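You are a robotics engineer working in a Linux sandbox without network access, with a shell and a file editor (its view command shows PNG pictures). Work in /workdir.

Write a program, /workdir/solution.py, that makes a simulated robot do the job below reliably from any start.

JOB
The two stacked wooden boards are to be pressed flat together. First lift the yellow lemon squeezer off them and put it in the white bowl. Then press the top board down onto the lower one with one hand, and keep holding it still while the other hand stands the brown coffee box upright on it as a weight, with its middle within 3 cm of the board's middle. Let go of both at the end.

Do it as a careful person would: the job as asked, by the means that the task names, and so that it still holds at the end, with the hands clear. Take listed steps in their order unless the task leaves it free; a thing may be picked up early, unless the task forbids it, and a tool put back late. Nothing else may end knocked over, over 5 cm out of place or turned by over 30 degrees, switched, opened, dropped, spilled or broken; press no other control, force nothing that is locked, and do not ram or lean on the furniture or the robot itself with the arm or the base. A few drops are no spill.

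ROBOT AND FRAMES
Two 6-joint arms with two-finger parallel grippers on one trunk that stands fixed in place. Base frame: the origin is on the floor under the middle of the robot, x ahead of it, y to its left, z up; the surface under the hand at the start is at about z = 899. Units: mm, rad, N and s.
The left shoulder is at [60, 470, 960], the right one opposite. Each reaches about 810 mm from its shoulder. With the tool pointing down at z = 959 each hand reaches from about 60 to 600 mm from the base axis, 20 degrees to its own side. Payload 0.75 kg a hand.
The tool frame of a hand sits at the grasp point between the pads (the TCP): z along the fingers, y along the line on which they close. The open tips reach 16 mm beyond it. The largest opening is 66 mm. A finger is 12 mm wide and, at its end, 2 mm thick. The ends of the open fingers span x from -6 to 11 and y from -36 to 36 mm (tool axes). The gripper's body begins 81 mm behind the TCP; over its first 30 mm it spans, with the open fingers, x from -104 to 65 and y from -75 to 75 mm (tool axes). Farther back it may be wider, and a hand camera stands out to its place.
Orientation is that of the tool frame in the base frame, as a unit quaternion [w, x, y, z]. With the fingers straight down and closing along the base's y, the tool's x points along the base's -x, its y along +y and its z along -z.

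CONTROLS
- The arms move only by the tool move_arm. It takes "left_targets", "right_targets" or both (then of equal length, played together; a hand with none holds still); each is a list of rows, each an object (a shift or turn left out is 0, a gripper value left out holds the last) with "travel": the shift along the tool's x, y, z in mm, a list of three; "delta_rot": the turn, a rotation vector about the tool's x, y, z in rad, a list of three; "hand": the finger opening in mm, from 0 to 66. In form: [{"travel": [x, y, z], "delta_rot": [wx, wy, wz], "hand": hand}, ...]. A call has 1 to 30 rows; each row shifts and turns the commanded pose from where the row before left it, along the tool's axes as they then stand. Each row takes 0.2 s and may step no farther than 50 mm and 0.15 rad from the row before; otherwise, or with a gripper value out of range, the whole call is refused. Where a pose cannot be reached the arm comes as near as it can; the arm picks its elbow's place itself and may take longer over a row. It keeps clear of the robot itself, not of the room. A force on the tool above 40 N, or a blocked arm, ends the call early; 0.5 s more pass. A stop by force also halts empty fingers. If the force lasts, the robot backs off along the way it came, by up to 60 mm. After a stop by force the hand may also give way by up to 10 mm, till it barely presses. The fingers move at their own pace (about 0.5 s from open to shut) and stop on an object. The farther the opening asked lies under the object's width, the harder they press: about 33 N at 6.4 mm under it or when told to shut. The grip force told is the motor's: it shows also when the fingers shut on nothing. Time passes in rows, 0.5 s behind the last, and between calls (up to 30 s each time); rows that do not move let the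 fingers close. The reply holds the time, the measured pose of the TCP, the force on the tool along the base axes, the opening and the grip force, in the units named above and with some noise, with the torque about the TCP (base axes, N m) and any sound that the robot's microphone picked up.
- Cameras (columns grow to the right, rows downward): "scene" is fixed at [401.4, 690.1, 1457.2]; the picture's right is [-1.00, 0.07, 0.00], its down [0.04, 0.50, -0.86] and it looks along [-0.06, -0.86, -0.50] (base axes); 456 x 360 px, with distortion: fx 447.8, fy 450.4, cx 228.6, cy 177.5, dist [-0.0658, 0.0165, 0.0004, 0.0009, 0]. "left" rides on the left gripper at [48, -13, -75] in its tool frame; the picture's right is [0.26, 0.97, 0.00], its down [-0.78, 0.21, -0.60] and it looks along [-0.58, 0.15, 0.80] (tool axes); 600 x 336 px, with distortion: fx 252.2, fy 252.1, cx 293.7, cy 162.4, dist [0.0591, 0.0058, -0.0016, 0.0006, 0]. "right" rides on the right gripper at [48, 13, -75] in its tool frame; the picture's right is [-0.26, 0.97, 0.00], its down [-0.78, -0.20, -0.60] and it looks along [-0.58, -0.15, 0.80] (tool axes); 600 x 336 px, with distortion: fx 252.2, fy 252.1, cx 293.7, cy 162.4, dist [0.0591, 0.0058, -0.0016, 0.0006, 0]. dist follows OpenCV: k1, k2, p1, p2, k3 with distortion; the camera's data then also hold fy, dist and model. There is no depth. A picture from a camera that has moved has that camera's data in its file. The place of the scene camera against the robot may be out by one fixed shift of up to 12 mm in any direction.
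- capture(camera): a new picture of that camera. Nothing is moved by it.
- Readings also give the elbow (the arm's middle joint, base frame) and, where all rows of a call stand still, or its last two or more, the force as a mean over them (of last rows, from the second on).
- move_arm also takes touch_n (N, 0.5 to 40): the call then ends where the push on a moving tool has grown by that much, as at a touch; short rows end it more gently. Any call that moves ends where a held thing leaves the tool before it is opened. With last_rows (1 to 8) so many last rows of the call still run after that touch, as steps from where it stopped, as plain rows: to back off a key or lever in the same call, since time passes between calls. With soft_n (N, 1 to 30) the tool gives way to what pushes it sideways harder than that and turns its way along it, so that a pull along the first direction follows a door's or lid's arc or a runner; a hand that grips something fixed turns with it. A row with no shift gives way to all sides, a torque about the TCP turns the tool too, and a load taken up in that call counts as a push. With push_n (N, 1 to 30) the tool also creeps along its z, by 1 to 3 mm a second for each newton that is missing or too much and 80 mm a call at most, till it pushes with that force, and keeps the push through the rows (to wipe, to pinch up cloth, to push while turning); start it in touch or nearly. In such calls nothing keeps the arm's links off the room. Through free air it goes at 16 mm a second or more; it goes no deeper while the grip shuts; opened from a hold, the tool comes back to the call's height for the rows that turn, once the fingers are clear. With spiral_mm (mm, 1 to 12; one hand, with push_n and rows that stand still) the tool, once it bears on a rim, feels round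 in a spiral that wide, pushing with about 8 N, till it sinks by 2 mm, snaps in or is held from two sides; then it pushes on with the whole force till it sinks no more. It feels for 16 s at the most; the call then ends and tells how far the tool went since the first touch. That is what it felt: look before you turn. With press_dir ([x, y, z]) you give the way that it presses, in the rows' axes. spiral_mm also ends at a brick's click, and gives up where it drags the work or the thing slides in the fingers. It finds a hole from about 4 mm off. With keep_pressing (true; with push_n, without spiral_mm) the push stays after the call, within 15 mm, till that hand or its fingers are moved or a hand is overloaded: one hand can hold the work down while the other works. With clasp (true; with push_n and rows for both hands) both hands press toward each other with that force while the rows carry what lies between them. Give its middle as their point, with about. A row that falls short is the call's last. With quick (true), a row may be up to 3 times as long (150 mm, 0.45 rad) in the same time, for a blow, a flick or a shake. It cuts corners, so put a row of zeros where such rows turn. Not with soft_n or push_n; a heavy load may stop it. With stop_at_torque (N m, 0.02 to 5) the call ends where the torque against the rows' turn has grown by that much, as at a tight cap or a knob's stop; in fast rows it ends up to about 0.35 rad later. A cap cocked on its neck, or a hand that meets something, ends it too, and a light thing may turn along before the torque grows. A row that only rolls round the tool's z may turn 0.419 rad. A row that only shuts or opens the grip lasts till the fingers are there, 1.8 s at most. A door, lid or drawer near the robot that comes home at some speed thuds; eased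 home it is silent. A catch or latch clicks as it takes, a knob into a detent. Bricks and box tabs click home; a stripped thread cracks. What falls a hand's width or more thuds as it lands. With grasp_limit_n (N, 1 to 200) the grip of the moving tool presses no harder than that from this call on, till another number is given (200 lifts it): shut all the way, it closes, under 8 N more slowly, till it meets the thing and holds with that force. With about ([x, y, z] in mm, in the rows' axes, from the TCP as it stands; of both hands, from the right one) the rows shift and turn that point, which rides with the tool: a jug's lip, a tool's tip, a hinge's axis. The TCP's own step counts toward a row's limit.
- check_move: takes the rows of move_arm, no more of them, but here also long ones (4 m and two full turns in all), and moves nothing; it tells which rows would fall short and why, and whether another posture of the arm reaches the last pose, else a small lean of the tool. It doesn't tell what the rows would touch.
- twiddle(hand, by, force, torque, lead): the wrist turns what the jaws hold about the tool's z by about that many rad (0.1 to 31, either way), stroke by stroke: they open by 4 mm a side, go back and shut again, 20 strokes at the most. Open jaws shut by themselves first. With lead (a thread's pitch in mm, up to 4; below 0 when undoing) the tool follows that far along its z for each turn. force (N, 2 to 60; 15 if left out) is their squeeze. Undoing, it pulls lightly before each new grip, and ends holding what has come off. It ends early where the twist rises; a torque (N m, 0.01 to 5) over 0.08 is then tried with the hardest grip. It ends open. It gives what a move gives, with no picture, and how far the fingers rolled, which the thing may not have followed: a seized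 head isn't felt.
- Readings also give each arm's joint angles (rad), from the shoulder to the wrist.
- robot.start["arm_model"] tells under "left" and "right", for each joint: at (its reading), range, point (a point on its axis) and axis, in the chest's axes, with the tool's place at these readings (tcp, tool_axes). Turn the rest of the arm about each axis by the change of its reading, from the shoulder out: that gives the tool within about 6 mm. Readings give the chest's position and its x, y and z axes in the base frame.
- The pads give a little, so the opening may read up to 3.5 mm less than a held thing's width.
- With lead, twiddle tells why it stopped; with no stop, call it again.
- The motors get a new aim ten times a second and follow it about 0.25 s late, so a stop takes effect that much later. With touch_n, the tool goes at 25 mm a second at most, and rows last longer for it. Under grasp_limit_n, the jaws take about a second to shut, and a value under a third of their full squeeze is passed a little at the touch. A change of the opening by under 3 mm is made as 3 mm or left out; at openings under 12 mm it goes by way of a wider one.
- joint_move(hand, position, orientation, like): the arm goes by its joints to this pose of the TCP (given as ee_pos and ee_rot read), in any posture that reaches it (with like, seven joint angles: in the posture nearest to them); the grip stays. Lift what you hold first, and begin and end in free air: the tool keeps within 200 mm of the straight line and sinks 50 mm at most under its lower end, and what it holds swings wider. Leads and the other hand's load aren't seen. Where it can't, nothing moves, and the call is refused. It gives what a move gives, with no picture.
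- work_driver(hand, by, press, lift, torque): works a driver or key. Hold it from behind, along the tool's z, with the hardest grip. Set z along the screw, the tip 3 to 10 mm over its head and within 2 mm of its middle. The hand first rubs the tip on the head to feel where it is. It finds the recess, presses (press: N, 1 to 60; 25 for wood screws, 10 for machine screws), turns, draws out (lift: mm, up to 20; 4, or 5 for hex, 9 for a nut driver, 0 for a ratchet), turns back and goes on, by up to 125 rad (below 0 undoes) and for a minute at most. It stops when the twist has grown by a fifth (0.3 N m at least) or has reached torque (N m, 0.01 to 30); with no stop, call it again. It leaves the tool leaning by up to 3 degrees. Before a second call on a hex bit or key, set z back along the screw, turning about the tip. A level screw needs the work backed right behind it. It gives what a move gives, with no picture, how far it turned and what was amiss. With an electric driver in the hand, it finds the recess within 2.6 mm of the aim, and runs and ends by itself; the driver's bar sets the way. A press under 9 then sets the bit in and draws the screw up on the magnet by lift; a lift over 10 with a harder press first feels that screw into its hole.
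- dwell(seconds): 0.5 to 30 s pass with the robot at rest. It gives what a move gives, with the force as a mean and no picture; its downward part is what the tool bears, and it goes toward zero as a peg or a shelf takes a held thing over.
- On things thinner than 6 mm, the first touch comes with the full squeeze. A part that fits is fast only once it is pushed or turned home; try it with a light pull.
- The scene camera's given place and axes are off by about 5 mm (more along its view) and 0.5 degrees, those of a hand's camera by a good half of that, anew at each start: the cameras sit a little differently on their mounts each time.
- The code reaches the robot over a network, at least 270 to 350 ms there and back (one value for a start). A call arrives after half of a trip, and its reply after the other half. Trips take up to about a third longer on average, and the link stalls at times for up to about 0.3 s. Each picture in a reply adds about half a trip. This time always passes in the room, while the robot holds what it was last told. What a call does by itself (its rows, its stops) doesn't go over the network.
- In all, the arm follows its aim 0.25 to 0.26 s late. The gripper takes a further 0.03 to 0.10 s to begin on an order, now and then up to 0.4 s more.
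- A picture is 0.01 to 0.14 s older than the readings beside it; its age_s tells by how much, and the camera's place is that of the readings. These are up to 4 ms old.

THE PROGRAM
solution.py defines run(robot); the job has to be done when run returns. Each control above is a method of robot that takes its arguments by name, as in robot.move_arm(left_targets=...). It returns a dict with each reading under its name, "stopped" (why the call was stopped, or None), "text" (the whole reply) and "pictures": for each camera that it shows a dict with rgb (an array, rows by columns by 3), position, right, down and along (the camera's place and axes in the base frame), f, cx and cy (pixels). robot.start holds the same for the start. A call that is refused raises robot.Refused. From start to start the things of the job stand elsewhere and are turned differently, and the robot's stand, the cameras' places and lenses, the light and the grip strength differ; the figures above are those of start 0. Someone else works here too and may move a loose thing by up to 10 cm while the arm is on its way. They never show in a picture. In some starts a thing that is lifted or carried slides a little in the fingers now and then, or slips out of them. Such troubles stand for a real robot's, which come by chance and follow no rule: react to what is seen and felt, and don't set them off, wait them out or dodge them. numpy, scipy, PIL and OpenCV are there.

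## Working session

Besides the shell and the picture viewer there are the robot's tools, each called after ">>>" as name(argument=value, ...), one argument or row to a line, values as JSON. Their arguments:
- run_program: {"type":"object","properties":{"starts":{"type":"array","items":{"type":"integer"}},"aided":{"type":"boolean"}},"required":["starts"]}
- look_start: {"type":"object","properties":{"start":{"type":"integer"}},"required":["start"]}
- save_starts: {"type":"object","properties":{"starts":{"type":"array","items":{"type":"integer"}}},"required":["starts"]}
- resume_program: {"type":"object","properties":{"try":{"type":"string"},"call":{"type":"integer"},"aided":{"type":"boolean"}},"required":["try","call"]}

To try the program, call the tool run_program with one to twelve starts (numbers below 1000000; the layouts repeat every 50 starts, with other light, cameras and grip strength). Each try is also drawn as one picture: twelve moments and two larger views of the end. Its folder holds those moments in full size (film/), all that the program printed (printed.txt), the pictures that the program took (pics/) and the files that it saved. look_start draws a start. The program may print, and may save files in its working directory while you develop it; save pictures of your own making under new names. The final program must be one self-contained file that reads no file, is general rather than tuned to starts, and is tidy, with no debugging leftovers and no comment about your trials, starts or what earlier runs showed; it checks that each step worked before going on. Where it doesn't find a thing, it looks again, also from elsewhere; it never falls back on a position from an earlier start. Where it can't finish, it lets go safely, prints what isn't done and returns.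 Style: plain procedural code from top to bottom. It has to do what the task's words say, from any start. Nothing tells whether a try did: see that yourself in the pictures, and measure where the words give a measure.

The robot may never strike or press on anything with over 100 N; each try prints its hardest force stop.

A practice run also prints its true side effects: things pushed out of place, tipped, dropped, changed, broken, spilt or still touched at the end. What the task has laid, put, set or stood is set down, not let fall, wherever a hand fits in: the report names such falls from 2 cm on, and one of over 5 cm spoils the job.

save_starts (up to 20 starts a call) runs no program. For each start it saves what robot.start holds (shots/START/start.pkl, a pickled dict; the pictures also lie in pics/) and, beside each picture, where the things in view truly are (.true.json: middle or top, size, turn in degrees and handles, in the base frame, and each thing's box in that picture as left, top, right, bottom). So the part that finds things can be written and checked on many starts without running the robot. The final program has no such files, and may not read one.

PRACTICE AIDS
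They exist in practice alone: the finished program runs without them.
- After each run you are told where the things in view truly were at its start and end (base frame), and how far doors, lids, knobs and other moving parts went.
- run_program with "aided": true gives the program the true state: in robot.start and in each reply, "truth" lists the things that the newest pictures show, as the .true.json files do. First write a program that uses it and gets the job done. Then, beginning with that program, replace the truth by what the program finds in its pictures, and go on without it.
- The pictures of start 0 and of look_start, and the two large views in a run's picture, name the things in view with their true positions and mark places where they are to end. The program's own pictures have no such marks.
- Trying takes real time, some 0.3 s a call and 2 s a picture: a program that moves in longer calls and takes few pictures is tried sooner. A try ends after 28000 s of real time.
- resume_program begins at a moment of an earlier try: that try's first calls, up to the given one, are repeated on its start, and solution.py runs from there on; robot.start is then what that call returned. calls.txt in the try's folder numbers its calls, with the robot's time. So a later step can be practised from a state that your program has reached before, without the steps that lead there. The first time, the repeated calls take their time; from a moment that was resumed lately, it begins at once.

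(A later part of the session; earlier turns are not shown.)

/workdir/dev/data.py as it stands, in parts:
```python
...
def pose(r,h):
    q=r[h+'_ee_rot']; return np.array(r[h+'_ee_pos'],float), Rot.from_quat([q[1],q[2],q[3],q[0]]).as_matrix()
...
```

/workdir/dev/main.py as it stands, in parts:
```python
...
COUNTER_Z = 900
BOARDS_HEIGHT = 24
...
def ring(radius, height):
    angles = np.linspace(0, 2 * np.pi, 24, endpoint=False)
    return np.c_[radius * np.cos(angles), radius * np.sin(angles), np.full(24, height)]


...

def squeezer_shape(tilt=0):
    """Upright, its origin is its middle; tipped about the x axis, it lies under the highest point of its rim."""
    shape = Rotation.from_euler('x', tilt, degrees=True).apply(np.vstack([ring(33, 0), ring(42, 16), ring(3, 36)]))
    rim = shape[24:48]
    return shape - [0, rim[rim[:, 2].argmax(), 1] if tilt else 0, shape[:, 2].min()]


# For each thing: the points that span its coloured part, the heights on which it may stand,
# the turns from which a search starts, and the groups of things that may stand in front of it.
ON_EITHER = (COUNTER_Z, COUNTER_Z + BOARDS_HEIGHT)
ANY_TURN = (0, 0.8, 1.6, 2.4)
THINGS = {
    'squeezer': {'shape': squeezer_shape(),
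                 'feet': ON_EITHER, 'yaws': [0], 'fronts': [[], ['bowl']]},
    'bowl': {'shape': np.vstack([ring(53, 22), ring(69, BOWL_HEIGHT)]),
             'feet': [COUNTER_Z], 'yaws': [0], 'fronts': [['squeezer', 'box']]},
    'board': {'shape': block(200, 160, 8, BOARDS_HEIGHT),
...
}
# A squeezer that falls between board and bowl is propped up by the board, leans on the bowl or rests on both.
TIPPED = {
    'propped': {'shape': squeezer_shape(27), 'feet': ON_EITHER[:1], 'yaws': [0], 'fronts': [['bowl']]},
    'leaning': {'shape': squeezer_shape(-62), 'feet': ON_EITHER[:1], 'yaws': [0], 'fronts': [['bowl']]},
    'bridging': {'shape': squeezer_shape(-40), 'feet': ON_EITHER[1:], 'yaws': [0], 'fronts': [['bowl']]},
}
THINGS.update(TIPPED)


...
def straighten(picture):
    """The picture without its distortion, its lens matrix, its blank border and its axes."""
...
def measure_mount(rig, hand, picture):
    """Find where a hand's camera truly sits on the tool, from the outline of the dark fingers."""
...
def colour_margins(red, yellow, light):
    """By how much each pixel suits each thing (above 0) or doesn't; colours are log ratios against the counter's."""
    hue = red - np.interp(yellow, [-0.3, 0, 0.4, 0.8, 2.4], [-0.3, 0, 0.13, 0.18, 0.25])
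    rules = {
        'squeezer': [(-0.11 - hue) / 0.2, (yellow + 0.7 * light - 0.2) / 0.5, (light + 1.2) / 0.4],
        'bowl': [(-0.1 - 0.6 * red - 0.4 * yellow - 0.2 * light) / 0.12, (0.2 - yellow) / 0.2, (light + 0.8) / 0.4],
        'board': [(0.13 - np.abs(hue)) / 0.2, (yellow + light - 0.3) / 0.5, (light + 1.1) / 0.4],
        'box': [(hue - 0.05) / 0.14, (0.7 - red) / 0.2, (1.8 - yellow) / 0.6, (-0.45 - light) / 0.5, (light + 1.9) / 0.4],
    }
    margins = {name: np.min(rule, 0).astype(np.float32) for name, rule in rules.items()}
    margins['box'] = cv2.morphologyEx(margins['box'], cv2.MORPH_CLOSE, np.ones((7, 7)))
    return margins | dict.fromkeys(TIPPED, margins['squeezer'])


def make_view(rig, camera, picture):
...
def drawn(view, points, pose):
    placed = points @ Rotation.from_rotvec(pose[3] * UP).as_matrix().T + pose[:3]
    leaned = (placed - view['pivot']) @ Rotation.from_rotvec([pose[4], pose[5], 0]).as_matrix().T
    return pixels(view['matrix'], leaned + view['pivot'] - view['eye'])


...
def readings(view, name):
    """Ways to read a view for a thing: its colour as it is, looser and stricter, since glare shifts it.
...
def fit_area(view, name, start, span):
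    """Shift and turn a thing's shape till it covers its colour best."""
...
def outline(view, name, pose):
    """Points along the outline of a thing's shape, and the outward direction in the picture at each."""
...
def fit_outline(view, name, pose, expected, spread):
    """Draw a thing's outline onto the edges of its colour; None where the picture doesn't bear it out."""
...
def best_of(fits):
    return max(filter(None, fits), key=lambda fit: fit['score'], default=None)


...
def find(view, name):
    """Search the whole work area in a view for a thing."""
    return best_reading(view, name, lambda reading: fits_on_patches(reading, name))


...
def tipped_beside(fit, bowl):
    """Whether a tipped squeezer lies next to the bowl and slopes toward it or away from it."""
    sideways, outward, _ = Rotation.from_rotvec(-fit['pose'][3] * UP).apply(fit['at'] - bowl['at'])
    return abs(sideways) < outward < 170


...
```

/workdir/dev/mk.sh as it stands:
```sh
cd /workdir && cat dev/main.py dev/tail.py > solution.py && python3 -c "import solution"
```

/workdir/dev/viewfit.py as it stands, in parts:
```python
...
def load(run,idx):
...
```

View /tmp/t.png

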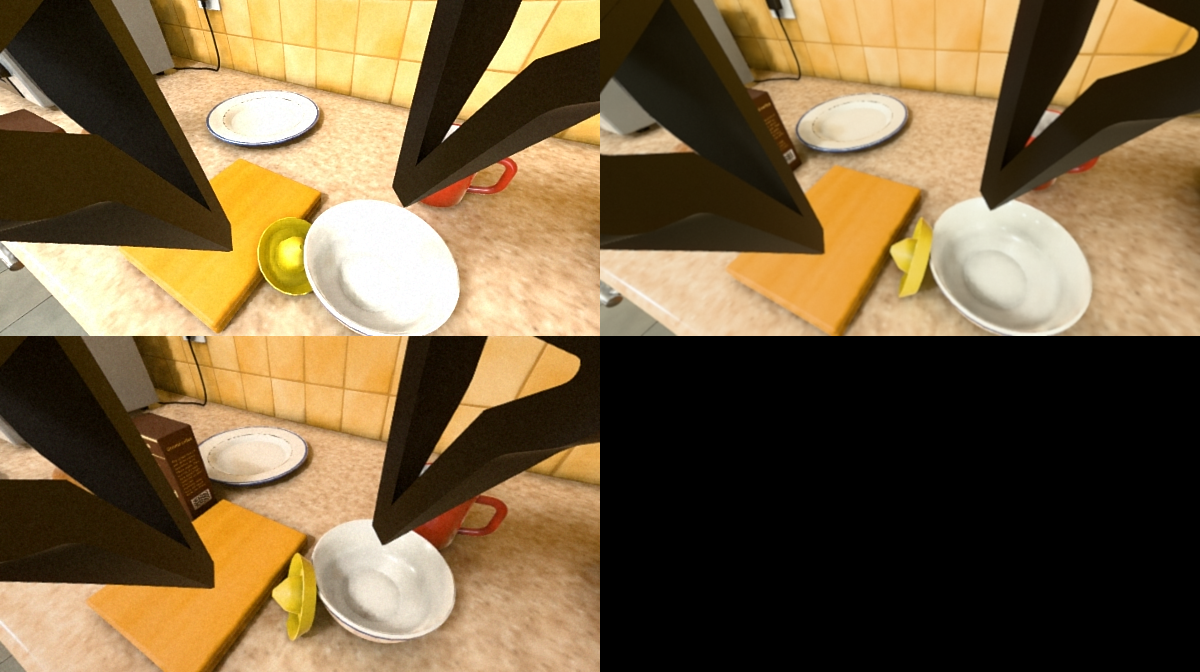

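```bash
cd /workdir && export OMP_NUM_THREADS=1 OPENBLAS_NUM_THREADS=1 && cat > dev/tipfit3.py <<'EOF'
import sys,glob,re,pickle,numpy as np,os
sys.path.insert(0,'dev')
import main as M
from multiprocessing import Pool
def shape(tilt,apex):
    s=M.Rotation.from_euler('x',tilt,degrees=True).apply(np.vstack([M.ring(33,0),M.ring(42,16),M.ring(3,apex)]));rim=s[24:48]
    return s-[0,rim[rim[:,2].argmax(),1],s[:,2].min()]
H={'L62':(-62,36,900),'D62':(-62,16,900),'D66':(-66,16,900),'D73':(-73,16,900),'M66':(-66,24,900),'M73':(-73,24,900)}
for n,(a,ap,f) in H.items(): M.THINGS[n]={'shape':shape(a,ap),'feet':[f],'yaws':[0],'fronts':[['bowl']]}
def job(r):
    if not os.path.exists(r+'/log.pkl'): return []
    L=pickle.load(open(r+'/log.pkl','rb'));st=L[0][1]
    if 'truth' not in st: return []
    rig={'now':st,'mounts':{},'tints':{}}
    for h in('left','right'): rig['mounts'][h]=M.measure_mount(rig,h,st['pictures'][h])
    for c,p in st['pictures'].items(): M.make_view(rig,c,p)
    out=[];cnt={}
    for i,(w,rep) in enumerate(L[1:],1):
        if not w.startswith('cap'): rig['now']=rep;continue
        if 'right' not in rep['pictures']: continue
        T={t['name']:t for t in rep.get('truth') or []}
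        t=T.get('lemon squeezer');b=T.get('cereal bowl')
        if not t or not b or not 50<t['tilt']<90 or t['centre'][2]>945 or 'lower_into' in w or 'close_in' in w or 'seek' in w[:10]: continue
        key=(round(t['tilt']/6),w[:12]);cnt[key]=cnt.get(key,0)+1
        if cnt[key]>1: continue
        v=M.make_view(rig,'right',rep['pictures']['right'])
        bf=M.find(v,'bowl');off=(bf['at']-[*b['centre'][:2],900]) if bf else np.zeros(3)
        d=np.array(t['centre'][:2])-b['centre'][:2]
        s='%s %3d t%3d az%4.0f '%(r[5:],i,t['tilt'],np.degrees(np.arctan2(d[1],d[0]))-90)
        # true highest rim point, taking the lean to be toward the bowl
        sh=shape(-t['tilt'],36);c0=(sh[:24].mean(0)+sh[48:].mean(0))/2;u=np.r_[d/np.hypot(*d),0];top=np.array(t['centre'])-c0[1]*u
        for n in H:
            v['margins'][n]=v['margins']['squeezer'];f=M.find(v,n)
            s+='| %s '%n+('%.2f y%3.0f e%3.0f '%(f['score'],np.degrees(f['pose'][3]),(f['at']-off-top)@u) if f else ' '*15)
        out.append(s)
    return out
if __name__=='__main__':
    for o in Pool(8).map(job,[r for a in sys.argv[1:] for r in sorted(glob.glob(a))]):
        for s in o: print(s)
EOF
timeout 560 python dev/tipfit3.py 'runs/03[4-9]*' 'runs/040*'
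```

```text
034_start140  49 t 62 az   9 | L62 0.75 y 12 e  2 | D62 0.70 y 13 e -1 | D66 0.69 y 13 e -0 | D73                | M66 0.70 y 13 e -2 | M73                
034_start140 193 t 70 az -48 | L62 0.69 y-37 e -7 | D62                | D66 0.62 y-40 e -3 | D73                | M66 0.62 y-40 e -3 | M73 0.63 y-41 e -1 
034_start82 167 t 63 az  19 | L62 0.71 y 13 e -5 | D62 0.73 y 13 e -7 | D66 0.75 y 13 e -9 | D73                | M66 0.79 y 13 e -9 | M73                
034_start84  60 t 72 az   8 | L62 0.63 y -0 e-11 | D62                | D66 0.60 y -2 e -9 | D73 0.63 y -7 e  1 | M66 0.62 y -3 e -7 | M73                
034_start90  52 t 72 az -19 | L62                | D62 0.59 y-11 e -5 | D66                | D73                | M66                | M73                
034_start90 147 t 77 az -12 | L62                | D62                | D66                | D73 0.61 y-13 e  1 | M66                | M73 0.61 y-12 e -1 
034_start90 217 t 59 az  -9 | L62 0.68 y-18 e  1 | D62 0.64 y-16 e -6 | D66                | D73 0.66 y-24 e 14 | M66                | M73 0.66 y-24 e 14 
035_start140  60 t 58 az   8 | L62 0.76 y  9 e  5 | D62 0.70 y 10 e  2 | D66                | D73                | M66                | M73                
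035_start84  49 t 58 az  21 | L62 0.84 y 16 e -8 | D62 0.76 y 17 e-11 | D66 0.72 y 17 e-11 | D73                | M66 0.70 y 17 e-11 | M73                
035_start90  52 t 59 az   5 | L62 0.76 y  5 e  6 | D62 0.73 y  6 e -1 | D66                | D73                | M66                | M73                
039_start110  59 t 61 az  51 | L62 0.66 y 48 e  7 | D62 0.69 y 47 e  7 | D66 0.72 y 49 e  5 | D73 0.60 y 51 e  1 | M66 0.72 y 49 e  5 | M73 0.60 y 51 e  1 
039_start156  51 t 66 az  47 | L62 0.67 y 42 e -5 | D62 0.65 y 41 e -3 | D66 0.69 y 42 e -5 | D73 0.63 y 41 e-12 | M66 0.69 y 42 e -5 | M73 0.64 y 42 e-12 
039_start90  52 t 59 az  -7 | L62 0.66 y-14 e  5 | D62 0.65 y-13 e  0 | D66                | D73 0.65 y-21 e 16 | M66                | M73 0.65 y-21 e 16 
040_start109  62 t 73 az  19 | L62                | D62                | D66                | D73 0.65 y 12 e -7 | M66                | M73 0.65 y 12 e -8 
040_start140  49 t 65 az  13 | L62 0.72 y 14 e  2 | D62 0.70 y 14 e -1 | D66 0.75 y 14 e -3 | D73                | M66 0.75 y 14 e -3 | M73                
040_start77  60 t 75 az  43 | L62                | D62                | D66                | D73 0.63 y 38 e -9 | M66                | M73 0.63 y 38 e -9 
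040_start84  61 t 71 az  22 | L62 0.59 y 20 e-10 | D62 0.63 y 20 e -9 | D66 0.69 y 19 e -8 | D73 0.72 y 17 e -9 | M66 0.69 y 19 e -8 | M73 0.74 y 17 e -8 
```

```bash
cd /workdir && export OMP_NUM_THREADS=1 OPENBLAS_NUM_THREADS=1 && python - <<'EOF'
p='dev/main.py';s=open(p).read()
s=s.replace('''def squeezer_shape(tilt=0):
    """Upright, its origin is its middle; tipped about the x axis, it lies under the highest point of its rim."""
    shape = Rotation.from_euler('x', tilt, degrees=True).apply(np.vstack([ring(33, 0), ring(42, 16), ring(3, 36)]))
''','''def squeezer_shape(tilt=0, top=36):
    """Upright, its origin is its middle; tipped about the x axis, it lies under the highest point of its rim."""
    shape = Rotation.from_euler('x', tilt, degrees=True).apply(np.vstack([ring(33, 0), ring(42, 16), ring(3, top)]))
''')
s=s.replace('''# A squeezer that falls between board and bowl is propped up by the board, leans on the bowl or rests on both.
''','''# A squeezer that falls between board and bowl is propped up by the board, leans on the bowl or rests on both.
# On edge it is seen from the side, where the slim tip of its cone adds little to its outline.
''')
s=s.replace("""    'bridging': {'shape'""","""    'on edge': {'shape': squeezer_shape(-73, top=24), 'feet': ON_EITHER[:1], 'yaws': [0], 'fronts': [['bowl']]},
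    'bridging': {'shape'""")
open(p,'w').write(s)
EOF
cat > /tmp/m.py <<'EOF'
import sys,pickle,numpy as np,cv2
sys.path.insert(0,'dev')
import main as M
L=pickle.load(open('runs/040_start110/log.pkl','rb'));st=L[0][1]
rig={'now':st,'mounts':{},'tints':{}}
for h in('left','right'): rig['mounts'][h]=M.measure_mount(rig,h,st['pictures'][h])
for c,p in st['pictures'].items(): M.make_view(rig,c,p)
rig['now']=L[50][1];p=L[51][1]['pictures']['right'];v=M.make_view(rig,'right',p)
rgb=M.straighten(p)[0].astype(np.uint8);tiles=[]
for r in M.readings(v,'propped'):
    t=np.dstack([r['match']*255]*3).astype(np.uint8);t[r['unknown']]=(0,0,160);tiles.append(t)
    patches=((r['match']>.5)&~r['unknown'])
    start=np.array([437-9,-55+38-14,900,0,0,0.]);pose=M.fit_area(r,'propped',start,[30,30,0,.5])
    f=M.fit_outline(r,'propped',pose,np.r_[pose[:2],900,pose[3:]],[300,300,6,3,.04,.04]);print(pose.round(1),f and (f['score'],f['seen'],f['pose'].round(2)))
    pts,_=M.outline(r,'propped',f['pose'] if f else pose)
    for u in M.drawn(r,pts,f['pose'] if f else pose).round().astype(int): cv2.circle(t,tuple(map(int,u)),0,(255,0,0),-1)
W=np.hstack([x[10:170,200:400][::-1,::-1] for x in [rgb]+tiles]);cv2.imwrite('/tmp/t.png',cv2.resize(W,None,fx=1.6,fy=1.6)[...,::-1])
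EOF
python /tmp/m.py
```

```text
[ 4.079e+02 -3.120e+01  9.000e+02  6.000e-01  0.000e+00  0.000e+00] None
[ 4.142e+02 -1.000e+01  9.000e+02  3.000e-01  0.000e+00  0.000e+00] (np.float64(0.4819858694138551), np.float64(1.0), array([ 4.1415e+02, -3.2610e+01,  9.0033e+02,  2.7000e-01, -0.0000e+00,
       -2.0000e-02]))
[ 4.731e+02 -1.042e+02  9.000e+02  6.000e-01  0.000e+00  0.000e+00] None
[ 4.286e+02 -7.800e+00  9.000e+02 -3.000e-01  0.000e+00  0.000e+00] (np.float64(0.5174635929675823), np.float64(0.975), array([ 4.2359e+02, -3.1240e+01,  8.9989e+02,  1.0000e-01, -0.0000e+00,
       -0.0000e+00]))
```

View /tmp/t.png

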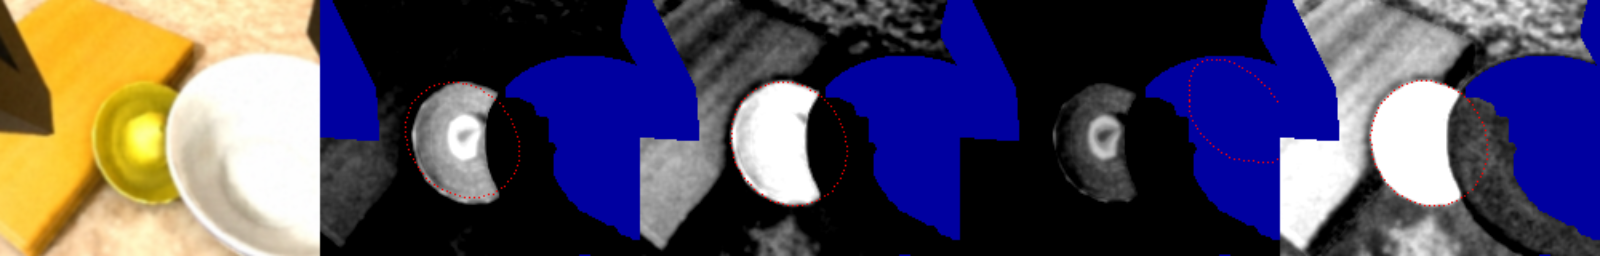

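```bash
cd /workdir && export OMP_NUM_THREADS=1 OPENBLAS_NUM_THREADS=1 && cat > dev/tipfit4.py <<'EOF'
import sys,glob,re,pickle,numpy as np,os
sys.path.insert(0,'dev')
import main as M
from multiprocessing import Pool
def job(r):
    if not os.path.exists(r+'/log.pkl'): return []
    L=pickle.load(open(r+'/log.pkl','rb'));st=L[0][1]
    if 'truth' not in st: return []
    rig={'now':st,'mounts':{},'tints':{}}
    for h in('left','right'): rig['mounts'][h]=M.measure_mount(rig,h,st['pictures'][h])
    for c,p in st['pictures'].items(): M.make_view(rig,c,p)
    out=[];cnt={}
    for i,(w,rep) in enumerate(L[1:],1):
        if not w.startswith('cap'): rig['now']=rep;continue
        if 'right' not in rep['pictures']: continue
        T={t['name']:t for t in rep.get('truth') or []}
        t=T.get('lemon squeezer');b=T.get('cereal bowl')
        if not t or not b or not 15<t['tilt']<90 or 'lower_into' in w or 'close_in' in w or 'seek' in w[:10]: continue
        key=(round(t['tilt']/6),w[:12]);cnt[key]=cnt.get(key,0)+1
        if cnt[key]>1: continue
        v=M.make_view(rig,'right',rep['pictures']['right'])
        bf=M.find(v,'bowl')
        if not bf: continue
        off=(bf['at']-[*b['centre'][:2],900])
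        s='%s %3d t%3d z%d '%(r[5:],i,t['tilt'],t['centre'][2])
        for loose in (0,.3,.6):
            v['margins']['shade']=v['margins']['bowl']+loose
            for n in M.TIPPED: M.THINGS[n]['fronts']=[['bowl'],['shade']] if loose else [['bowl']]
            f=M.best_of(f for f in (M.find(v,n) for n in M.TIPPED) if f and M.tipped_beside(f,bf))
            if f:
                sh=M.THINGS[f['name']]['shape'];c=M.Rotation.from_rotvec(f['pose'][3]*M.UP).apply((sh[:24].mean(0)+sh[48:].mean(0))/2)+f['at']
                s+='| %s %.2f y%3.0f e%-14s'%(f['name'][:4],f['score'],np.degrees(f['pose'][3]),np.round(c-t['centre']-off).astype(int))
            else: s+='|'+' '*31
        out.append(s)
    return out
if __name__=='__main__':
    for o in Pool(8).map(job,[r for a in sys.argv[1:] for r in sorted(glob.glob(a))]):
        for s in o: print(s)
EOF
timeout 570 python dev/tipfit4.py 'runs/03[4-9]*' 'runs/040*'
```

```text
034_start140  49 t 62 z938 | lean 0.75 y 12 e[0 2 1]       | lean 0.75 y 12 e[0 2 1]       | lean 0.75 y 12 e[0 2 1]       
034_start140 193 t 70 z939 | lean 0.69 y-37 e[-6  4  0]    | lean 0.69 y-37 e[-6  4  0]    | on e 0.63 y-41 e[-10  -3  -2] 
034_start70  49 t 48 z961 | brid 0.75 y 23 e[ 6  6 -3]    | brid 0.75 y 23 e[ 6  6 -3]    | brid 0.75 y 23 e[ 6  6 -3]    
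034_start71  87 t 33 z957 | brid 0.75 y-12 e[ 5 -6 -3]    | brid 0.75 y-12 e[ 5 -6 -3]    | brid 0.75 y-12 e[ 5 -6 -3]    
034_start82 167 t 63 z938 | lean 0.71 y 13 e[13  0  0]    | lean 0.71 y 13 e[13  0  0]    | lean 0.71 y 13 e[13  0  0]    
034_start84  60 t 72 z939 | lean 0.63 y -0 e[ 8 -3 -2]    | lean 0.63 y -0 e[ 8 -3 -2]    | lean 0.63 y -0 e[ 8 -3 -2]    
034_start90  52 t 72 z939 |                               |                               |                               
034_start90 147 t 77 z939 | on e 0.61 y-12 e[-6 -3  2]    | on e 0.62 y-12 e[-6 -2  2]    | on e 0.63 y-12 e[-5 -2  2]    
034_start90 217 t 59 z938 | lean 0.68 y-18 e[-5  0  1]    | lean 0.68 y-18 e[-5  0  1]    | lean 0.68 y-18 e[-5  0  1]    
035_start140  60 t 58 z938 | lean 0.76 y  9 e[0 2 1]       | lean 0.76 y  9 e[0 2 1]       | lean 0.76 y  9 e[0 2 1]       
035_start70  50 t 53 z959 | lean 0.72 y 16 e[  8  -4 -16] | lean 0.72 y 16 e[  8  -4 -16] | lean 0.72 y 16 e[  8  -4 -16] 
035_start84  49 t 58 z938 | lean 0.84 y 16 e[ 9 -7 -1]    | lean 0.84 y 16 e[ 9 -7 -1]    | lean 0.84 y 16 e[ 9 -7 -1]    
035_start90  52 t 59 z938 | lean 0.76 y  5 e[1 4 0]       | lean 0.76 y  5 e[1 4 0]       | lean 0.76 y  5 e[1 4 0]       
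036_start110  54 t 35 z958 | brid 0.86 y -0 e[-1 -4  0]    | brid 0.86 y -0 e[-1 -4  0]    | brid 0.86 y -0 e[-1 -4  0]    
036_start120  63 t 26 z931 | prop 0.73 y  2 e[ 3  4 -2]    | prop 0.73 y  2 e[ 3  4 -2]    | prop 0.73 y  2 e[ 3  4 -2]    
036_start156  50 t 37 z959 | brid 0.83 y 14 e[ 1 -4 -1]    | brid 0.83 y 14 e[ 1 -4 -1]    | brid 0.83 y 14 e[ 1 -4 -1]    
036_start156  93 t 26 z931 | prop 0.65 y  3 e[ 2  0 -2]    | prop 0.65 y  3 e[ 2  0 -2]    | prop 0.65 y  3 e[ 2  0 -2]    
036_start82 101 t 25 z931 | prop 0.73 y -3 e[10  2  0]    | prop 0.73 y -3 e[10  2  0]    | prop 0.73 y -3 e[10  2  0]    
036_start82 143 t 32 z933 | prop 0.72 y -5 e[ 8 -2 -2]    | prop 0.72 y -5 e[ 8 -2 -2]    | prop 0.72 y -5 e[ 8 -2 -2]    
038_start120  53 t 29 z932 | prop 0.70 y  1 e[ 2  3 -3]    | prop 0.70 y  1 e[ 2  3 -3]    | prop 0.70 y  1 e[ 2  3 -3]    
038_start120 168 t 26 z931 | prop 0.89 y  5 e[ 1  1 -1]    | prop 0.89 y  5 e[ 1  1 -1]    | prop 0.89 y  5 e[ 1  1 -1]    
038_start156  60 t 28 z932 | prop 0.72 y  3 e[ 1 -2 -3]    | prop 0.72 y  3 e[ 1 -2 -3]    | prop 0.72 y  3 e[ 1 -2 -3]    
038_start156 282 t 37 z934 | prop 0.72 y  2 e[ 0 -3 -4]    | prop 0.72 y  2 e[ 0 -3 -4]    | prop 0.72 y  2 e[ 0 -3 -4]    
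038_start82  70 t 27 z931 | prop 0.83 y -6 e[9 2 1]       | prop 0.83 y -6 e[9 2 1]       | prop 0.83 y -6 e[9 2 1]       
038_start82 125 t 28 z932 | prop 0.79 y -4 e[ 9  1 -1]    | prop 0.79 y -4 e[ 9  1 -1]    | prop 0.79 y -4 e[ 9  1 -1]    
039_start110  59 t 61 z938 | lean 0.66 y 48 e[-1  9 -5]    | lean 0.66 y 48 e[-1  9 -5]    | lean 0.66 y 48 e[-1  9 -5]    
039_start120  50 t 36 z958 | brid 0.86 y -1 e[ 3 -4  2]    | brid 0.86 y -1 e[ 3 -4  2]    | brid 0.86 y -1 e[ 3 -4  2]    
039_start156  51 t 66 z939 | lean 0.67 y 42 e[ 3 -1 -4]    | lean 0.67 y 42 e[ 3 -1 -4]    | lean 0.67 y 42 e[ 3 -1 -4]    
039_start71  49 t 41 z960 | on e 0.78 y-20 e[ 12  -2 -17] | on e 0.78 y-20 e[ 12  -2 -17] | on e 0.78 y-20 e[ 12  -2 -17] 
039_start82 116 t 26 z931 | prop 0.88 y -5 e[8 4 2]       | prop 0.88 y -5 e[8 4 2]       | prop 0.88 y -5 e[8 4 2]       
039_start90  52 t 59 z938 | lean 0.66 y-14 e[-3  3  1]    | on e 0.67 y-21 e[-4  2  1]    | on e 0.67 y-21 e[-4  2  1]    
040_start109  62 t 73 z939 | on e 0.65 y 12 e[  6 -12   0] | on e 0.65 y 12 e[  6 -12   0] | on e 0.65 y 12 e[  6 -12   0] 
040_start110  51 t 27 z931 |                               | prop 0.66 y  9 e[-2  0  0]    | prop 0.62 y 12 e[-2  1 -1]    
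040_start140  49 t 65 z939 | lean 0.72 y 14 e[-1  4  0]    | lean 0.72 y 14 e[-1  4  0]    | lean 0.72 y 14 e[-1  4  0]    
040_start59  50 t 42 z954 | brid 0.66 y  6 e[ 8 -5  3]    | lean 0.68 y  9 e[  8 -17  -9] | brid 0.66 y  6 e[ 8 -5  3]    
040_start77  60 t 75 z939 | on e 0.63 y 38 e[13 -6  0]    | on e 0.63 y 38 e[13 -6  0]    | on e 0.63 y 38 e[13 -6  0]    
040_start84  61 t 71 z939 | on e 0.74 y 17 e[ 10 -13  -1] | on e 0.74 y 17 e[ 10 -13  -1] | on e 0.74 y 17 e[ 10 -13  -1] 
```

```bash
cd /workdir && export OMP_NUM_THREADS=1 OPENBLAS_NUM_THREADS=1 && python - <<'EOF'
p='dev/main.py';s=open(p).read()
a=s.index("TIPPED = {");b=s.index("THINGS.update(TIPPED)")
s=s[:a]+'''TIPPED = {
    'propped': tipped_squeezer(27, COUNTER_Z),
    'leaning': tipped_squeezer(-62, COUNTER_Z),
    'on edge': tipped_squeezer(-73, COUNTER_Z, top=24),
    'bridging': tipped_squeezer(-40, COUNTER_Z + BOARDS_HEIGHT),
}
'''+s[b:]
s=s.replace('''

# For each thing: the points''','''

def tipped_squeezer(tilt, foot, top=36):
    return {'shape': squeezer_shape(tilt, top), 'feet': [foot], 'yaws': [0], 'fronts': [['bowl'], ['shaded bowl']]}


# For each thing: the points''')
s=s.replace('''    return margins | dict.fromkeys(TIPPED''','''    margins['shaded bowl'] = margins['bowl'] + 0.45
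    return margins | dict.fromkeys(TIPPED''')
open(p,'w').write(s)
EOF
sed -n 36,92p dev/main.py; awk 'length>125' dev/main.py; sh dev/mk.sh && cat dev/fake4.py >> solution.py && python -c "import sys;sys.path.insert(0,'dev');import main" && echo ok
```

```text
# Shapes

def ring(radius, height):
    angles = np.linspace(0, 2 * np.pi, 24, endpoint=False)
    return np.c_[radius * np.cos(angles), radius * np.sin(angles), np.full(24, height)]


def block(length, width, bottom, top):
    return np.array(list(itertools.product((-length / 2, length / 2), (-width / 2, width / 2), (bottom, top))))


def squeezer_shape(tilt=0, top=36):
    """Upright, its origin is its middle; tipped about the x axis, it lies under the highest point of its rim."""
    shape = Rotation.from_euler('x', tilt, degrees=True).apply(np.vstack([ring(33, 0), ring(42, 16), ring(3, top)]))
    rim = shape[24:48]
    return shape - [0, rim[rim[:, 2].argmax(), 1] if tilt else 0, shape[:, 2].min()]


def tipped_squeezer(tilt, foot, top=36):
    return {'shape': squeezer_shape(tilt, top), 'feet': [foot], 'yaws': [0], 'fronts': [['bowl'], ['shaded bowl']]}


# For each thing: the points that span its coloured part, the heights on which it may stand,
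# the turns from which a search starts, and the groups of things that may stand in front of it.
ON_EITHER = (COUNTER_Z, COUNTER_Z + BOARDS_HEIGHT)
ANY_TURN = (0, 0.8, 1.6, 2.4)
THINGS = {
    'squeezer': {'shape': squeezer_shape(),
                 'feet': ON_EITHER, 'yaws': [0], 'fronts': [[], ['bowl']]},
    'bowl': {'shape': np.vstack([ring(53, 22), ring(69, BOWL_HEIGHT)]),
             'feet': [COUNTER_Z], 'yaws': [0], 'fronts': [['squeezer', 'box']]},
    'board': {'shape': block(200, 160, 8, BOARDS_HEIGHT),
              'feet': [COUNTER_Z], 'yaws': ANY_TURN, 'fronts': [['squeezer', 'bowl', 'box']]},
    'box': {'shape': block(85, 50, 0, 140),
            'feet': ON_EITHER, 'yaws': ANY_TURN, 'fronts': [[]]},
}
# A squeezer that falls between board and bowl is propped up by the board, leans on the bowl or rests on both.
# On edge it is seen from the side, where the slim tip of its cone adds little to its outline.
TIPPED = {
    'propped': tipped_squeezer(27, COUNTER_Z),
    'leaning': tipped_squeezer(-62, COUNTER_Z),
    'on edge': tipped_squeezer(-73, COUNTER_Z, top=24),
    'bridging': tipped_squeezer(-40, COUNTER_Z + BOARDS_HEIGHT),
}
THINGS.update(TIPPED)


def apart(a, b):
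    return np.hypot(a[0] - b[0], a[1] - b[1])


def in_work_area(spots):
    return (spots[..., 0] > 220) & (spots[..., 0] < 720) & (np.abs(spots[..., 1]) < 480)


# Pictures
ok
```

>>> run_program(
  starts=[110,109,77,52,100,170],
  aided=true,
)

```text
start 110: the program ran to its end; ended at 243 s after 169 calls; force stops 0; side effects: none; picture: runs/041_start110/film.png
truly, at the start (base frame, mm): lemon squeezer middle [440.0, 50.0, 942.0], turned 90.0 degrees; cereal bowl middle [463.0, -132.0, 930.0], turned 4.0 degrees; wooden board middle [440.0, 50.0, 918.0], turned 180.0 degrees; ground coffee box middle [357.0, 238.0, 970.0], turned 90.0 degrees; wooden board middle [440.0, 50.0, 906.0], turned 180.0 degrees; bread roll middle [468.0, 380.0, 923.0]; kitchen timer dial middle [388.0, -280.0, 932.0], turned to 0.0 degrees (shut 0.0, open 327.0); kitchen timer middle [388.0, -280.0, 912.0], turned -90.0 degrees; egg middle [361.0, 560.0, 924.0], turned -121.0 degrees; red mug middle [650.0, -179.0, 946.0], turned -85.0 degrees; cloth drawer middle [512.0, 205.0, 737.0], slid to -0.0 (shut 0.0, open 408.0); dinner plate middle [688.0, 200.0, 912.0], turned -93.0 degrees; small egg tray middle [358.0, 580.0, 911.0], turned -90.0 degrees
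truly, at the end (base frame, mm): lemon squeezer middle [461.0, -135.0, 925.0], turned 61.0 degrees; cereal bowl middle [461.0, -134.0, 930.0], turned 4.0 degrees; wooden board middle [440.0, 50.0, 918.0], turned -180.0 degrees; ground coffee box middle [357.0, 238.0, 970.0], turned 90.0 degrees; kitchen timer dial middle [388.0, -280.0, 932.0], turned to 0.0 degrees (shut 0.0, open 327.0); kitchen timer middle [388.0, -280.0, 912.0], turned -90.0 degrees; bread roll middle [468.0, 380.0, 923.0]; wooden board middle [440.0, 50.0, 906.0], turned -180.0 degrees; egg middle [361.0, 560.0, 924.0], turned -121.0 degrees; red mug middle [650.0, -179.0, 946.0], turned -85.0 degrees; small egg tray middle [358.0, 580.0, 911.0], turned -90.0 degrees; egg middle [362.0, 607.0, 924.0], turned -154.0 degrees; mini oven temperature dial middle [451.0, 668.0, 1092.0], turned to 0.0 degrees (shut 0.0, open 270.0); sandwich press plate middle [601.0, -500.0, 993.0], turned to -0.0 degrees (shut 0.0, open 100.0); mini oven timer dial middle [451.0, 668.0, 994.0], turned to -0.0 degrees (shut 0.0, open 270.0); sandwich press middle [624.0, -500.0, 934.0], turned -90.0 degrees
truly, parts that move: kitchen timer dial turns from 0 (shut) to 327 (open) degrees: 0 at the start, 0 to 0 on the way, 0 at the end; cloth drawer slides from 0 (shut) to 408 (open) mm: -0 at the start, -0 to -0 on the way, -0 at the end; mini oven temperature dial turns from 0 (shut) to 270 (open) degrees: 0 at the start, 0 to 0 on the way, 0 at the end; mini oven timer dial turns from 0 (shut) to 270 (open) degrees: -0 at the start, -0 to -0 on the way, -0 at the end; sandwich press plate turns from 0 (shut) to 100 (open) degrees: -0 at the start, -0 to -0 on the way, -0 at the end
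Not done: press the top board down
Not done: stand the coffee box on the middle of the board

start 109: the program ran to its end; ended at 195 s after 139 calls; force stops 0; side effects: none; picture: runs/041_start109/film.png
truly, at the start (base frame, mm): lemon squeezer middle [490.0, 0.0, 942.0], turned 90.0 degrees; cereal bowl middle [510.0, -200.0, 930.0], turned 90.0 degrees; wooden board middle [490.0, 0.0, 918.0], turned 180.0 degrees; ground coffee box middle [564.0, 205.0, 970.0], turned 90.0 degrees; wooden board middle [490.0, 0.0, 906.0], turned 180.0 degrees; kitchen timer dial middle [438.0, -330.0, 932.0], turned to 0.0 degrees (shut 0.0, open 327.0); kitchen timer middle [438.0, -330.0, 912.0], turned -90.0 degrees; bread roll middle [518.0, 330.0, 923.0]
truly, at the end (base frame, mm): lemon squeezer middle [506.0, -194.0, 925.0], turned 68.0 degrees; cereal bowl middle [507.0, -194.0, 930.0], turned 87.0 degrees; wooden board middle [490.0, 11.0, 918.0], turned 179.0 degrees; ground coffee box middle [564.0, 205.0, 970.0], turned 90.0 degrees; kitchen timer dial middle [438.0, -330.0, 932.0], turned to 0.0 degrees (shut 0.0, open 327.0); kitchen timer middle [438.0, -330.0, 912.0], turned -90.0 degrees; egg middle [411.0, 510.0, 924.0], turned -121.0 degrees; wooden board middle [490.0, 8.0, 906.0], turned 180.0 degrees; red mug middle [700.0, -229.0, 946.0], turned -85.0 degrees; small egg tray middle [408.0, 530.0, 911.0], turned -90.0 degrees; bread roll middle [518.0, 330.0, 923.0]; egg middle [412.0, 557.0, 924.0], turned -154.0 degrees; dishwasher start button middle [340.0, 450.0, 771.0], slid to -0.0 (shut 0.0, open 2.0); mini oven timer dial middle [501.0, 618.0, 994.0], turned to -0.0 degrees (shut 0.0, open 270.0); sandwich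 press plate middle [651.0, -550.0, 993.0], turned to -0.0 degrees (shut 0.0, open 100.0); sandwich press middle [674.0, -550.0, 934.0], turned -90.0 degrees
truly, parts that move: kitchen timer dial turns from 0 (shut) to 327 (open) degrees: 0 at the start, 0 to 0 on the way, 0 at the end; dishwasher start button slides from 0 (shut) to 2 (open) mm: -0 at the start, -0 to -0 on the way, -0 at the end; mini oven timer dial turns from 0 (shut) to 270 (open) degrees: -0 at the start, -0 to -0 on the way, -0 at the end; sandwich press plate turns from 0 (shut) to 100 (open) degrees: -0 at the start, -0 to -0 on the way, -0 at the end; cloth drawer slides from 0 (shut) to 408 (open) mm: -0 at the start, -0 to -0 on the way, -0 at the end
Not done: press the top board down
Not done: stand the coffee box on the middle of the board

start 77: the program ran to its end; ended at 195 s after 149 calls; force stops 0; side effects: none; picture: runs/041_start77/film.png
truly, at the start (base frame, mm): lemon squeezer middle [440.0, 50.0, 942.0], turned 90.0 degrees; cereal bowl middle [511.0, -132.0, 930.0], turned -96.0 degrees; wooden board middle [440.0, 50.0, 918.0], turned -180.0 degrees; ground coffee box middle [516.0, 192.0, 970.0], turned 90.0 degrees; wooden board middle [440.0, 50.0, 906.0], turned -180.0 degrees; kitchen timer dial middle [388.0, -280.0, 932.0], turned to 0.0 degrees (shut 0.0, open 327.0); kitchen timer middle [388.0, -280.0, 912.0], turned -90.0 degrees; bread roll middle [468.0, 380.0, 923.0]; red mug middle [650.0, -178.0, 946.0], turned -85.0 degrees; egg middle [361.0, 560.0, 924.0], turned -121.0 degrees; cloth drawer middle [512.0, 205.0, 737.0], slid to -0.0 (shut 0.0, open 408.0); dinner plate middle [688.0, 200.0, 912.0], turned -93.0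 degrees
truly, at the end (base frame, mm): lemon squeezer middle [511.0, -134.0, 925.0], turned 87.0 degrees; cereal bowl middle [512.0, -133.0, 930.0], turned -96.0 degrees; wooden board middle [440.0, 50.0, 918.0], turned 180.0 degrees; ground coffee box middle [516.0, 192.0, 970.0], turned 90.0 degrees; kitchen timer dial middle [388.0, -280.0, 932.0], turned to 0.0 degrees (shut 0.0, open 327.0); kitchen timer middle [388.0, -280.0, 912.0], turned -90.0 degrees; red mug middle [650.0, -178.0, 946.0], turned -85.0 degrees; wooden board middle [440.0, 50.0, 906.0], turned -180.0 degrees; bread roll middle [468.0, 380.0, 923.0]; egg middle [361.0, 560.0, 924.0], turned -121.0 degrees; small egg tray middle [358.0, 580.0, 911.0], turned -90.0 degrees; egg middle [362.0, 607.0, 924.0], turned -154.0 degrees; sandwich press plate middle [601.0, -500.0, 993.0], turned to -0.0 degrees (shut 0.0, open 100.0); sandwich press middle [624.0, -500.0, 934.0], turned -90.0 degrees
truly, parts that move: kitchen timer dial turns from 0 (shut) to 327 (open) degrees: 0 at the start, 0 to 0 on the way, 0 at the end; cloth drawer slides from 0 (shut) to 408 (open) mm: -0 at the start, -0 to -0 on the way, -0 at the end; sandwich press plate turns from 0 (shut) to 100 (open) degrees: -0 at the start, -0 to -0 on the way, -0 at the end; mini oven timer dial turns from 0 (shut) to 270 (open) degrees: -0 at the start, -0 to -0 on the way, -0 at the end
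Not done: press the top board down
Not done: stand the coffee box on the middle of the board

start 52: the program ran to its end; ended at 184 s after 128 calls; force stops 0; side effects: none; picture: runs/041_start52/film.png
truly, at the start (base frame, mm): lemon squeezer middle [440.0, 50.0, 942.0], turned 90.0 degrees; cereal bowl middle [408.0, -145.0, 930.0], turned 1.0 degrees; wooden board middle [440.0, 50.0, 918.0], turned 180.0 degrees; ground coffee box middle [322.0, 330.0, 970.0], turned 90.0 degrees; wooden board middle [440.0, 50.0, 906.0], turned 180.0 degrees; kitchen timer dial middle [388.0, -280.0, 932.0], turned to 0.0 degrees (shut 0.0, open 327.0); bread roll middle [468.0, 380.0, 923.0]; kitchen timer middle [388.0, -280.0, 912.0], turned -90.0 degrees; red mug middle [650.0, -179.0, 946.0], turned -85.0 degrees; egg middle [361.0, 560.0, 924.0], turned -121.0 degrees; cloth drawer middle [512.0, 205.0, 737.0], slid to -0.0 (shut 0.0, open 408.0); small egg tray middle [358.0, 580.0, 911.0], turned -90.0 degrees; dinner plate middle [688.0, 200.0, 912.0], turned -93.0 degrees
truly, at the end (base frame, mm): lemon squeezer middle [407.0, -145.0, 925.0], turned 34.0 degrees; cereal bowl middle [408.0, -145.0, 930.0], turned 1.0 degrees; wooden board middle [440.0, 60.0, 918.0], turned 178.0 degrees; ground coffee box middle [322.0, 330.0, 970.0], turned 90.0 degrees; kitchen timer dial middle [388.0, -280.0, 932.0], turned to 0.0 degrees (shut 0.0, open 327.0); kitchen timer middle [388.0, -280.0, 912.0], turned -90.0 degrees; bread roll middle [468.0, 380.0, 923.0]; egg middle [361.0, 560.0, 924.0], turned -121.0 degrees; wooden board middle [440.0, 52.0, 906.0], turned 180.0 degrees; small egg tray middle [358.0, 580.0, 911.0], turned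 -90.0 degrees; red mug middle [650.0, -179.0, 946.0], turned -85.0 degrees; egg middle [362.0, 607.0, 924.0], turned -154.0 degrees; mini oven temperature dial middle [451.0, 668.0, 1092.0], turned to -0.0 degrees (shut 0.0, open 270.0); sandwich press plate middle [601.0, -500.0, 993.0], turned to -0.0 degrees (shut 0.0, open 100.0); mini oven timer dial middle [451.0, 668.0, 994.0], turned to -0.0 degrees (shut 0.0, open 270.0)
truly, parts that move: kitchen timer dial turns from 0 (shut) to 327 (open) degrees: 0 at the start, 0 to 0 on the way, 0 at the end; cloth drawer slides from 0 (shut) to 408 (open) mm: -0 at the start, -0 to -0 on the way, -0 at the end; mini oven temperature dial turns from 0 (shut) to 270 (open) degrees: -0 at the start, -0 to -0 on the way, -0 at the end; mini oven timer dial turns from 0 (shut) to 270 (open) degrees: -0 at the start, -0 to -0 on the way, -0 at the end; sandwich press plate turns from 0 (shut) to 100 (open) degrees: -0 at the start, -0 to -0 on the way, -0 at the end
Not done: press the top board down
Not done: stand the coffee box on the middle of the board

start 100: the program ran to its end; ended at 86 s after 58 calls; force stops 0; side effects: none; picture: runs/041_start100/film.png
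truly, at the start (base frame, mm): lemon squeezer middle [440.0, 50.0, 942.0], turned 90.0 degrees; cereal bowl middle [397.0, -131.0, 930.0], turned 2.0 degrees; wooden board middle [440.0, 50.0, 918.0], turned 180.0 degrees; ground coffee box middle [315.0, 234.0, 970.0], turned 90.0 degrees; wooden board middle [440.0, 50.0, 906.0], turned 180.0 degrees; kitchen timer dial middle [388.0, -280.0, 932.0], turned to 0.0 degrees (shut 0.0, open 327.0); kitchen timer middle [388.0, -280.0, 912.0], turned -90.0 degrees; bread roll middle [468.0, 380.0, 923.0]; red mug middle [650.0, -179.0, 946.0], turned -85.0 degrees
truly, at the end (base frame, mm): lemon squeezer middle [396.0, -131.0, 925.0], turned 86.0 degrees; cereal bowl middle [397.0, -131.0, 930.0], turned 2.0 degrees; wooden board middle [440.0, 50.0, 918.0], turned 180.0 degrees; ground coffee box middle [315.0, 234.0, 970.0], turned 90.0 degrees; kitchen timer dial middle [388.0, -280.0, 932.0], turned to 0.0 degrees (shut 0.0, open 327.0); kitchen timer middle [388.0, -280.0, 912.0], turned -90.0 degrees; bread roll middle [468.0, 380.0, 923.0]; egg middle [361.0, 560.0, 924.0], turned -121.0 degrees; wooden board middle [440.0, 50.0, 906.0], turned 180.0 degrees; small egg tray middle [358.0, 580.0, 911.0], turned -90.0 degrees; egg middle [362.0, 607.0, 924.0], turned -154.0 degrees; red mug middle [650.0, -179.0, 946.0], turned -85.0 degrees; mini oven temperature dial middle [451.0, 668.0, 1092.0], turned to -0.0 degrees (shut 0.0, open 270.0); dishwasher start button middle [290.0, 500.0, 771.0], slid to -0.0 (shut 0.0, open 2.0); mini oven timer dial middle [451.0, 668.0, 994.0], turned to -0.0 degrees (shut 0.0, open 270.0); sandwich press plate middle [601.0, -500.0, 993.0], turned to -0.0 degrees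 (shut 0.0, open 100.0)
truly, parts that move: kitchen timer dial turns from 0 (shut) to 327 (open) degrees: 0 at the start, 0 to 0 on the way, 0 at the end; mini oven temperature dial turns from 0 (shut) to 270 (open) degrees: -0 at the start, -0 to -0 on the way, -0 at the end; dishwasher start button slides from 0 (shut) to 2 (open) mm: -0 at the start, -0 to -0 on the way, -0 at the end; mini oven timer dial turns from 0 (shut) to 270 (open) degrees: -0 at the start, -0 to -0 on the way, -0 at the end; sandwich press plate turns from 0 (shut) to 100 (open) degrees: -0 at the start, -0 to -0 on the way, -0 at the end; cloth drawer slides from 0 (shut) to 408 (open) mm: -0 at the start, -0 to -0 on the way, -0 at the end
Not done: press the top board down
Not done: stand the coffee box on the middle of the board

start 170: the program ran to its end; ended at 169 s after 116 calls; force stops 0; side effects: none; picture: runs/041_start170/film.png
truly, at the start (base frame, mm): lemon squeezer middle [440.0, 0.0, 942.0], turned 90.0 degrees; cereal bowl middle [471.0, -183.0, 930.0], turned 73.0 degrees; wooden board middle [440.0, 0.0, 918.0], turned -180.0 degrees; ground coffee box middle [322.0, 177.0, 970.0], turned 90.0 degrees; wooden board middle [440.0, 0.0, 906.0], turned -180.0 degrees; kitchen timer dial middle [388.0, -330.0, 932.0], turned to 0.0 degrees (shut 0.0, open 327.0); kitchen timer middle [388.0, -330.0, 912.0], turned -90.0 degrees; bread roll middle [468.0, 330.0, 923.0]; red mug middle [650.0, -228.0, 946.0], turned -85.0 degrees
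truly, at the end (base frame, mm): lemon squeezer middle [471.0, -187.0, 925.0], turned 27.0 degrees; cereal bowl middle [472.0, -187.0, 930.0], turned 72.0 degrees; wooden board middle [440.0, 1.0, 918.0], turned 180.0 degrees; ground coffee box middle [322.0, 177.0, 970.0], turned 90.0 degrees; kitchen timer dial middle [388.0, -330.0, 932.0], turned to 0.0 degrees (shut 0.0, open 327.0); kitchen timer middle [388.0, -330.0, 912.0], turned -90.0 degrees; egg middle [361.0, 510.0, 924.0], turned -121.0 degrees; bread roll middle [468.0, 330.0, 923.0]; wooden board middle [440.0, 0.0, 906.0], turned 180.0 degrees; red mug middle [650.0, -228.0, 946.0], turned -85.0 degrees; small egg tray middle [358.0, 530.0, 911.0], turned -90.0 degrees; egg middle [362.0, 557.0, 924.0], turned -154.0 degrees; mini oven temperature dial middle [450.0, 619.0, 1092.0], turned to 0.0 degrees (shut 0.0, open 270.0); mini oven timer dial middle [450.0, 619.0, 994.0], turned to -0.0 degrees (shut 0.0, open 270.0); dishwasher start button middle [290.0, 450.0, 771.0], slid to -0.0 (shut 0.0, open 2.0); sandwich press plate middle [601.0, -550.0, 993.0], turned to -0.0 degrees (shut 0.0, open 100.0)
truly, parts that move: kitchen timer dial turns from 0 (shut) to 327 (open) degrees: 0 at the start, 0 to 0 on the way, 0 at the end; mini oven temperature dial turns from 0 (shut) to 270 (open) degrees: 0 at the start, 0 to 0 on the way, 0 at the end; mini oven timer dial turns from 0 (shut) to 270 (open) degrees: -0 at the start, -0 to -0 on the way, -0 at the end; dishwasher start button slides from 0 (shut) to 2 (open) mm: -0 at the start, -0 to -0 on the way, -0 at the end; sandwich press plate turns from 0 (shut) to 100 (open) degrees: -0 at the start, -0 to -0 on the way, -0 at the end; cloth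 drawer slides from 0 (shut) to 408 (open) mm: -0 at the start, -0 to -0 on the way, -0 at the end
Not done: press the top board down
Not done: stand the coffee box on the middle of the board
```

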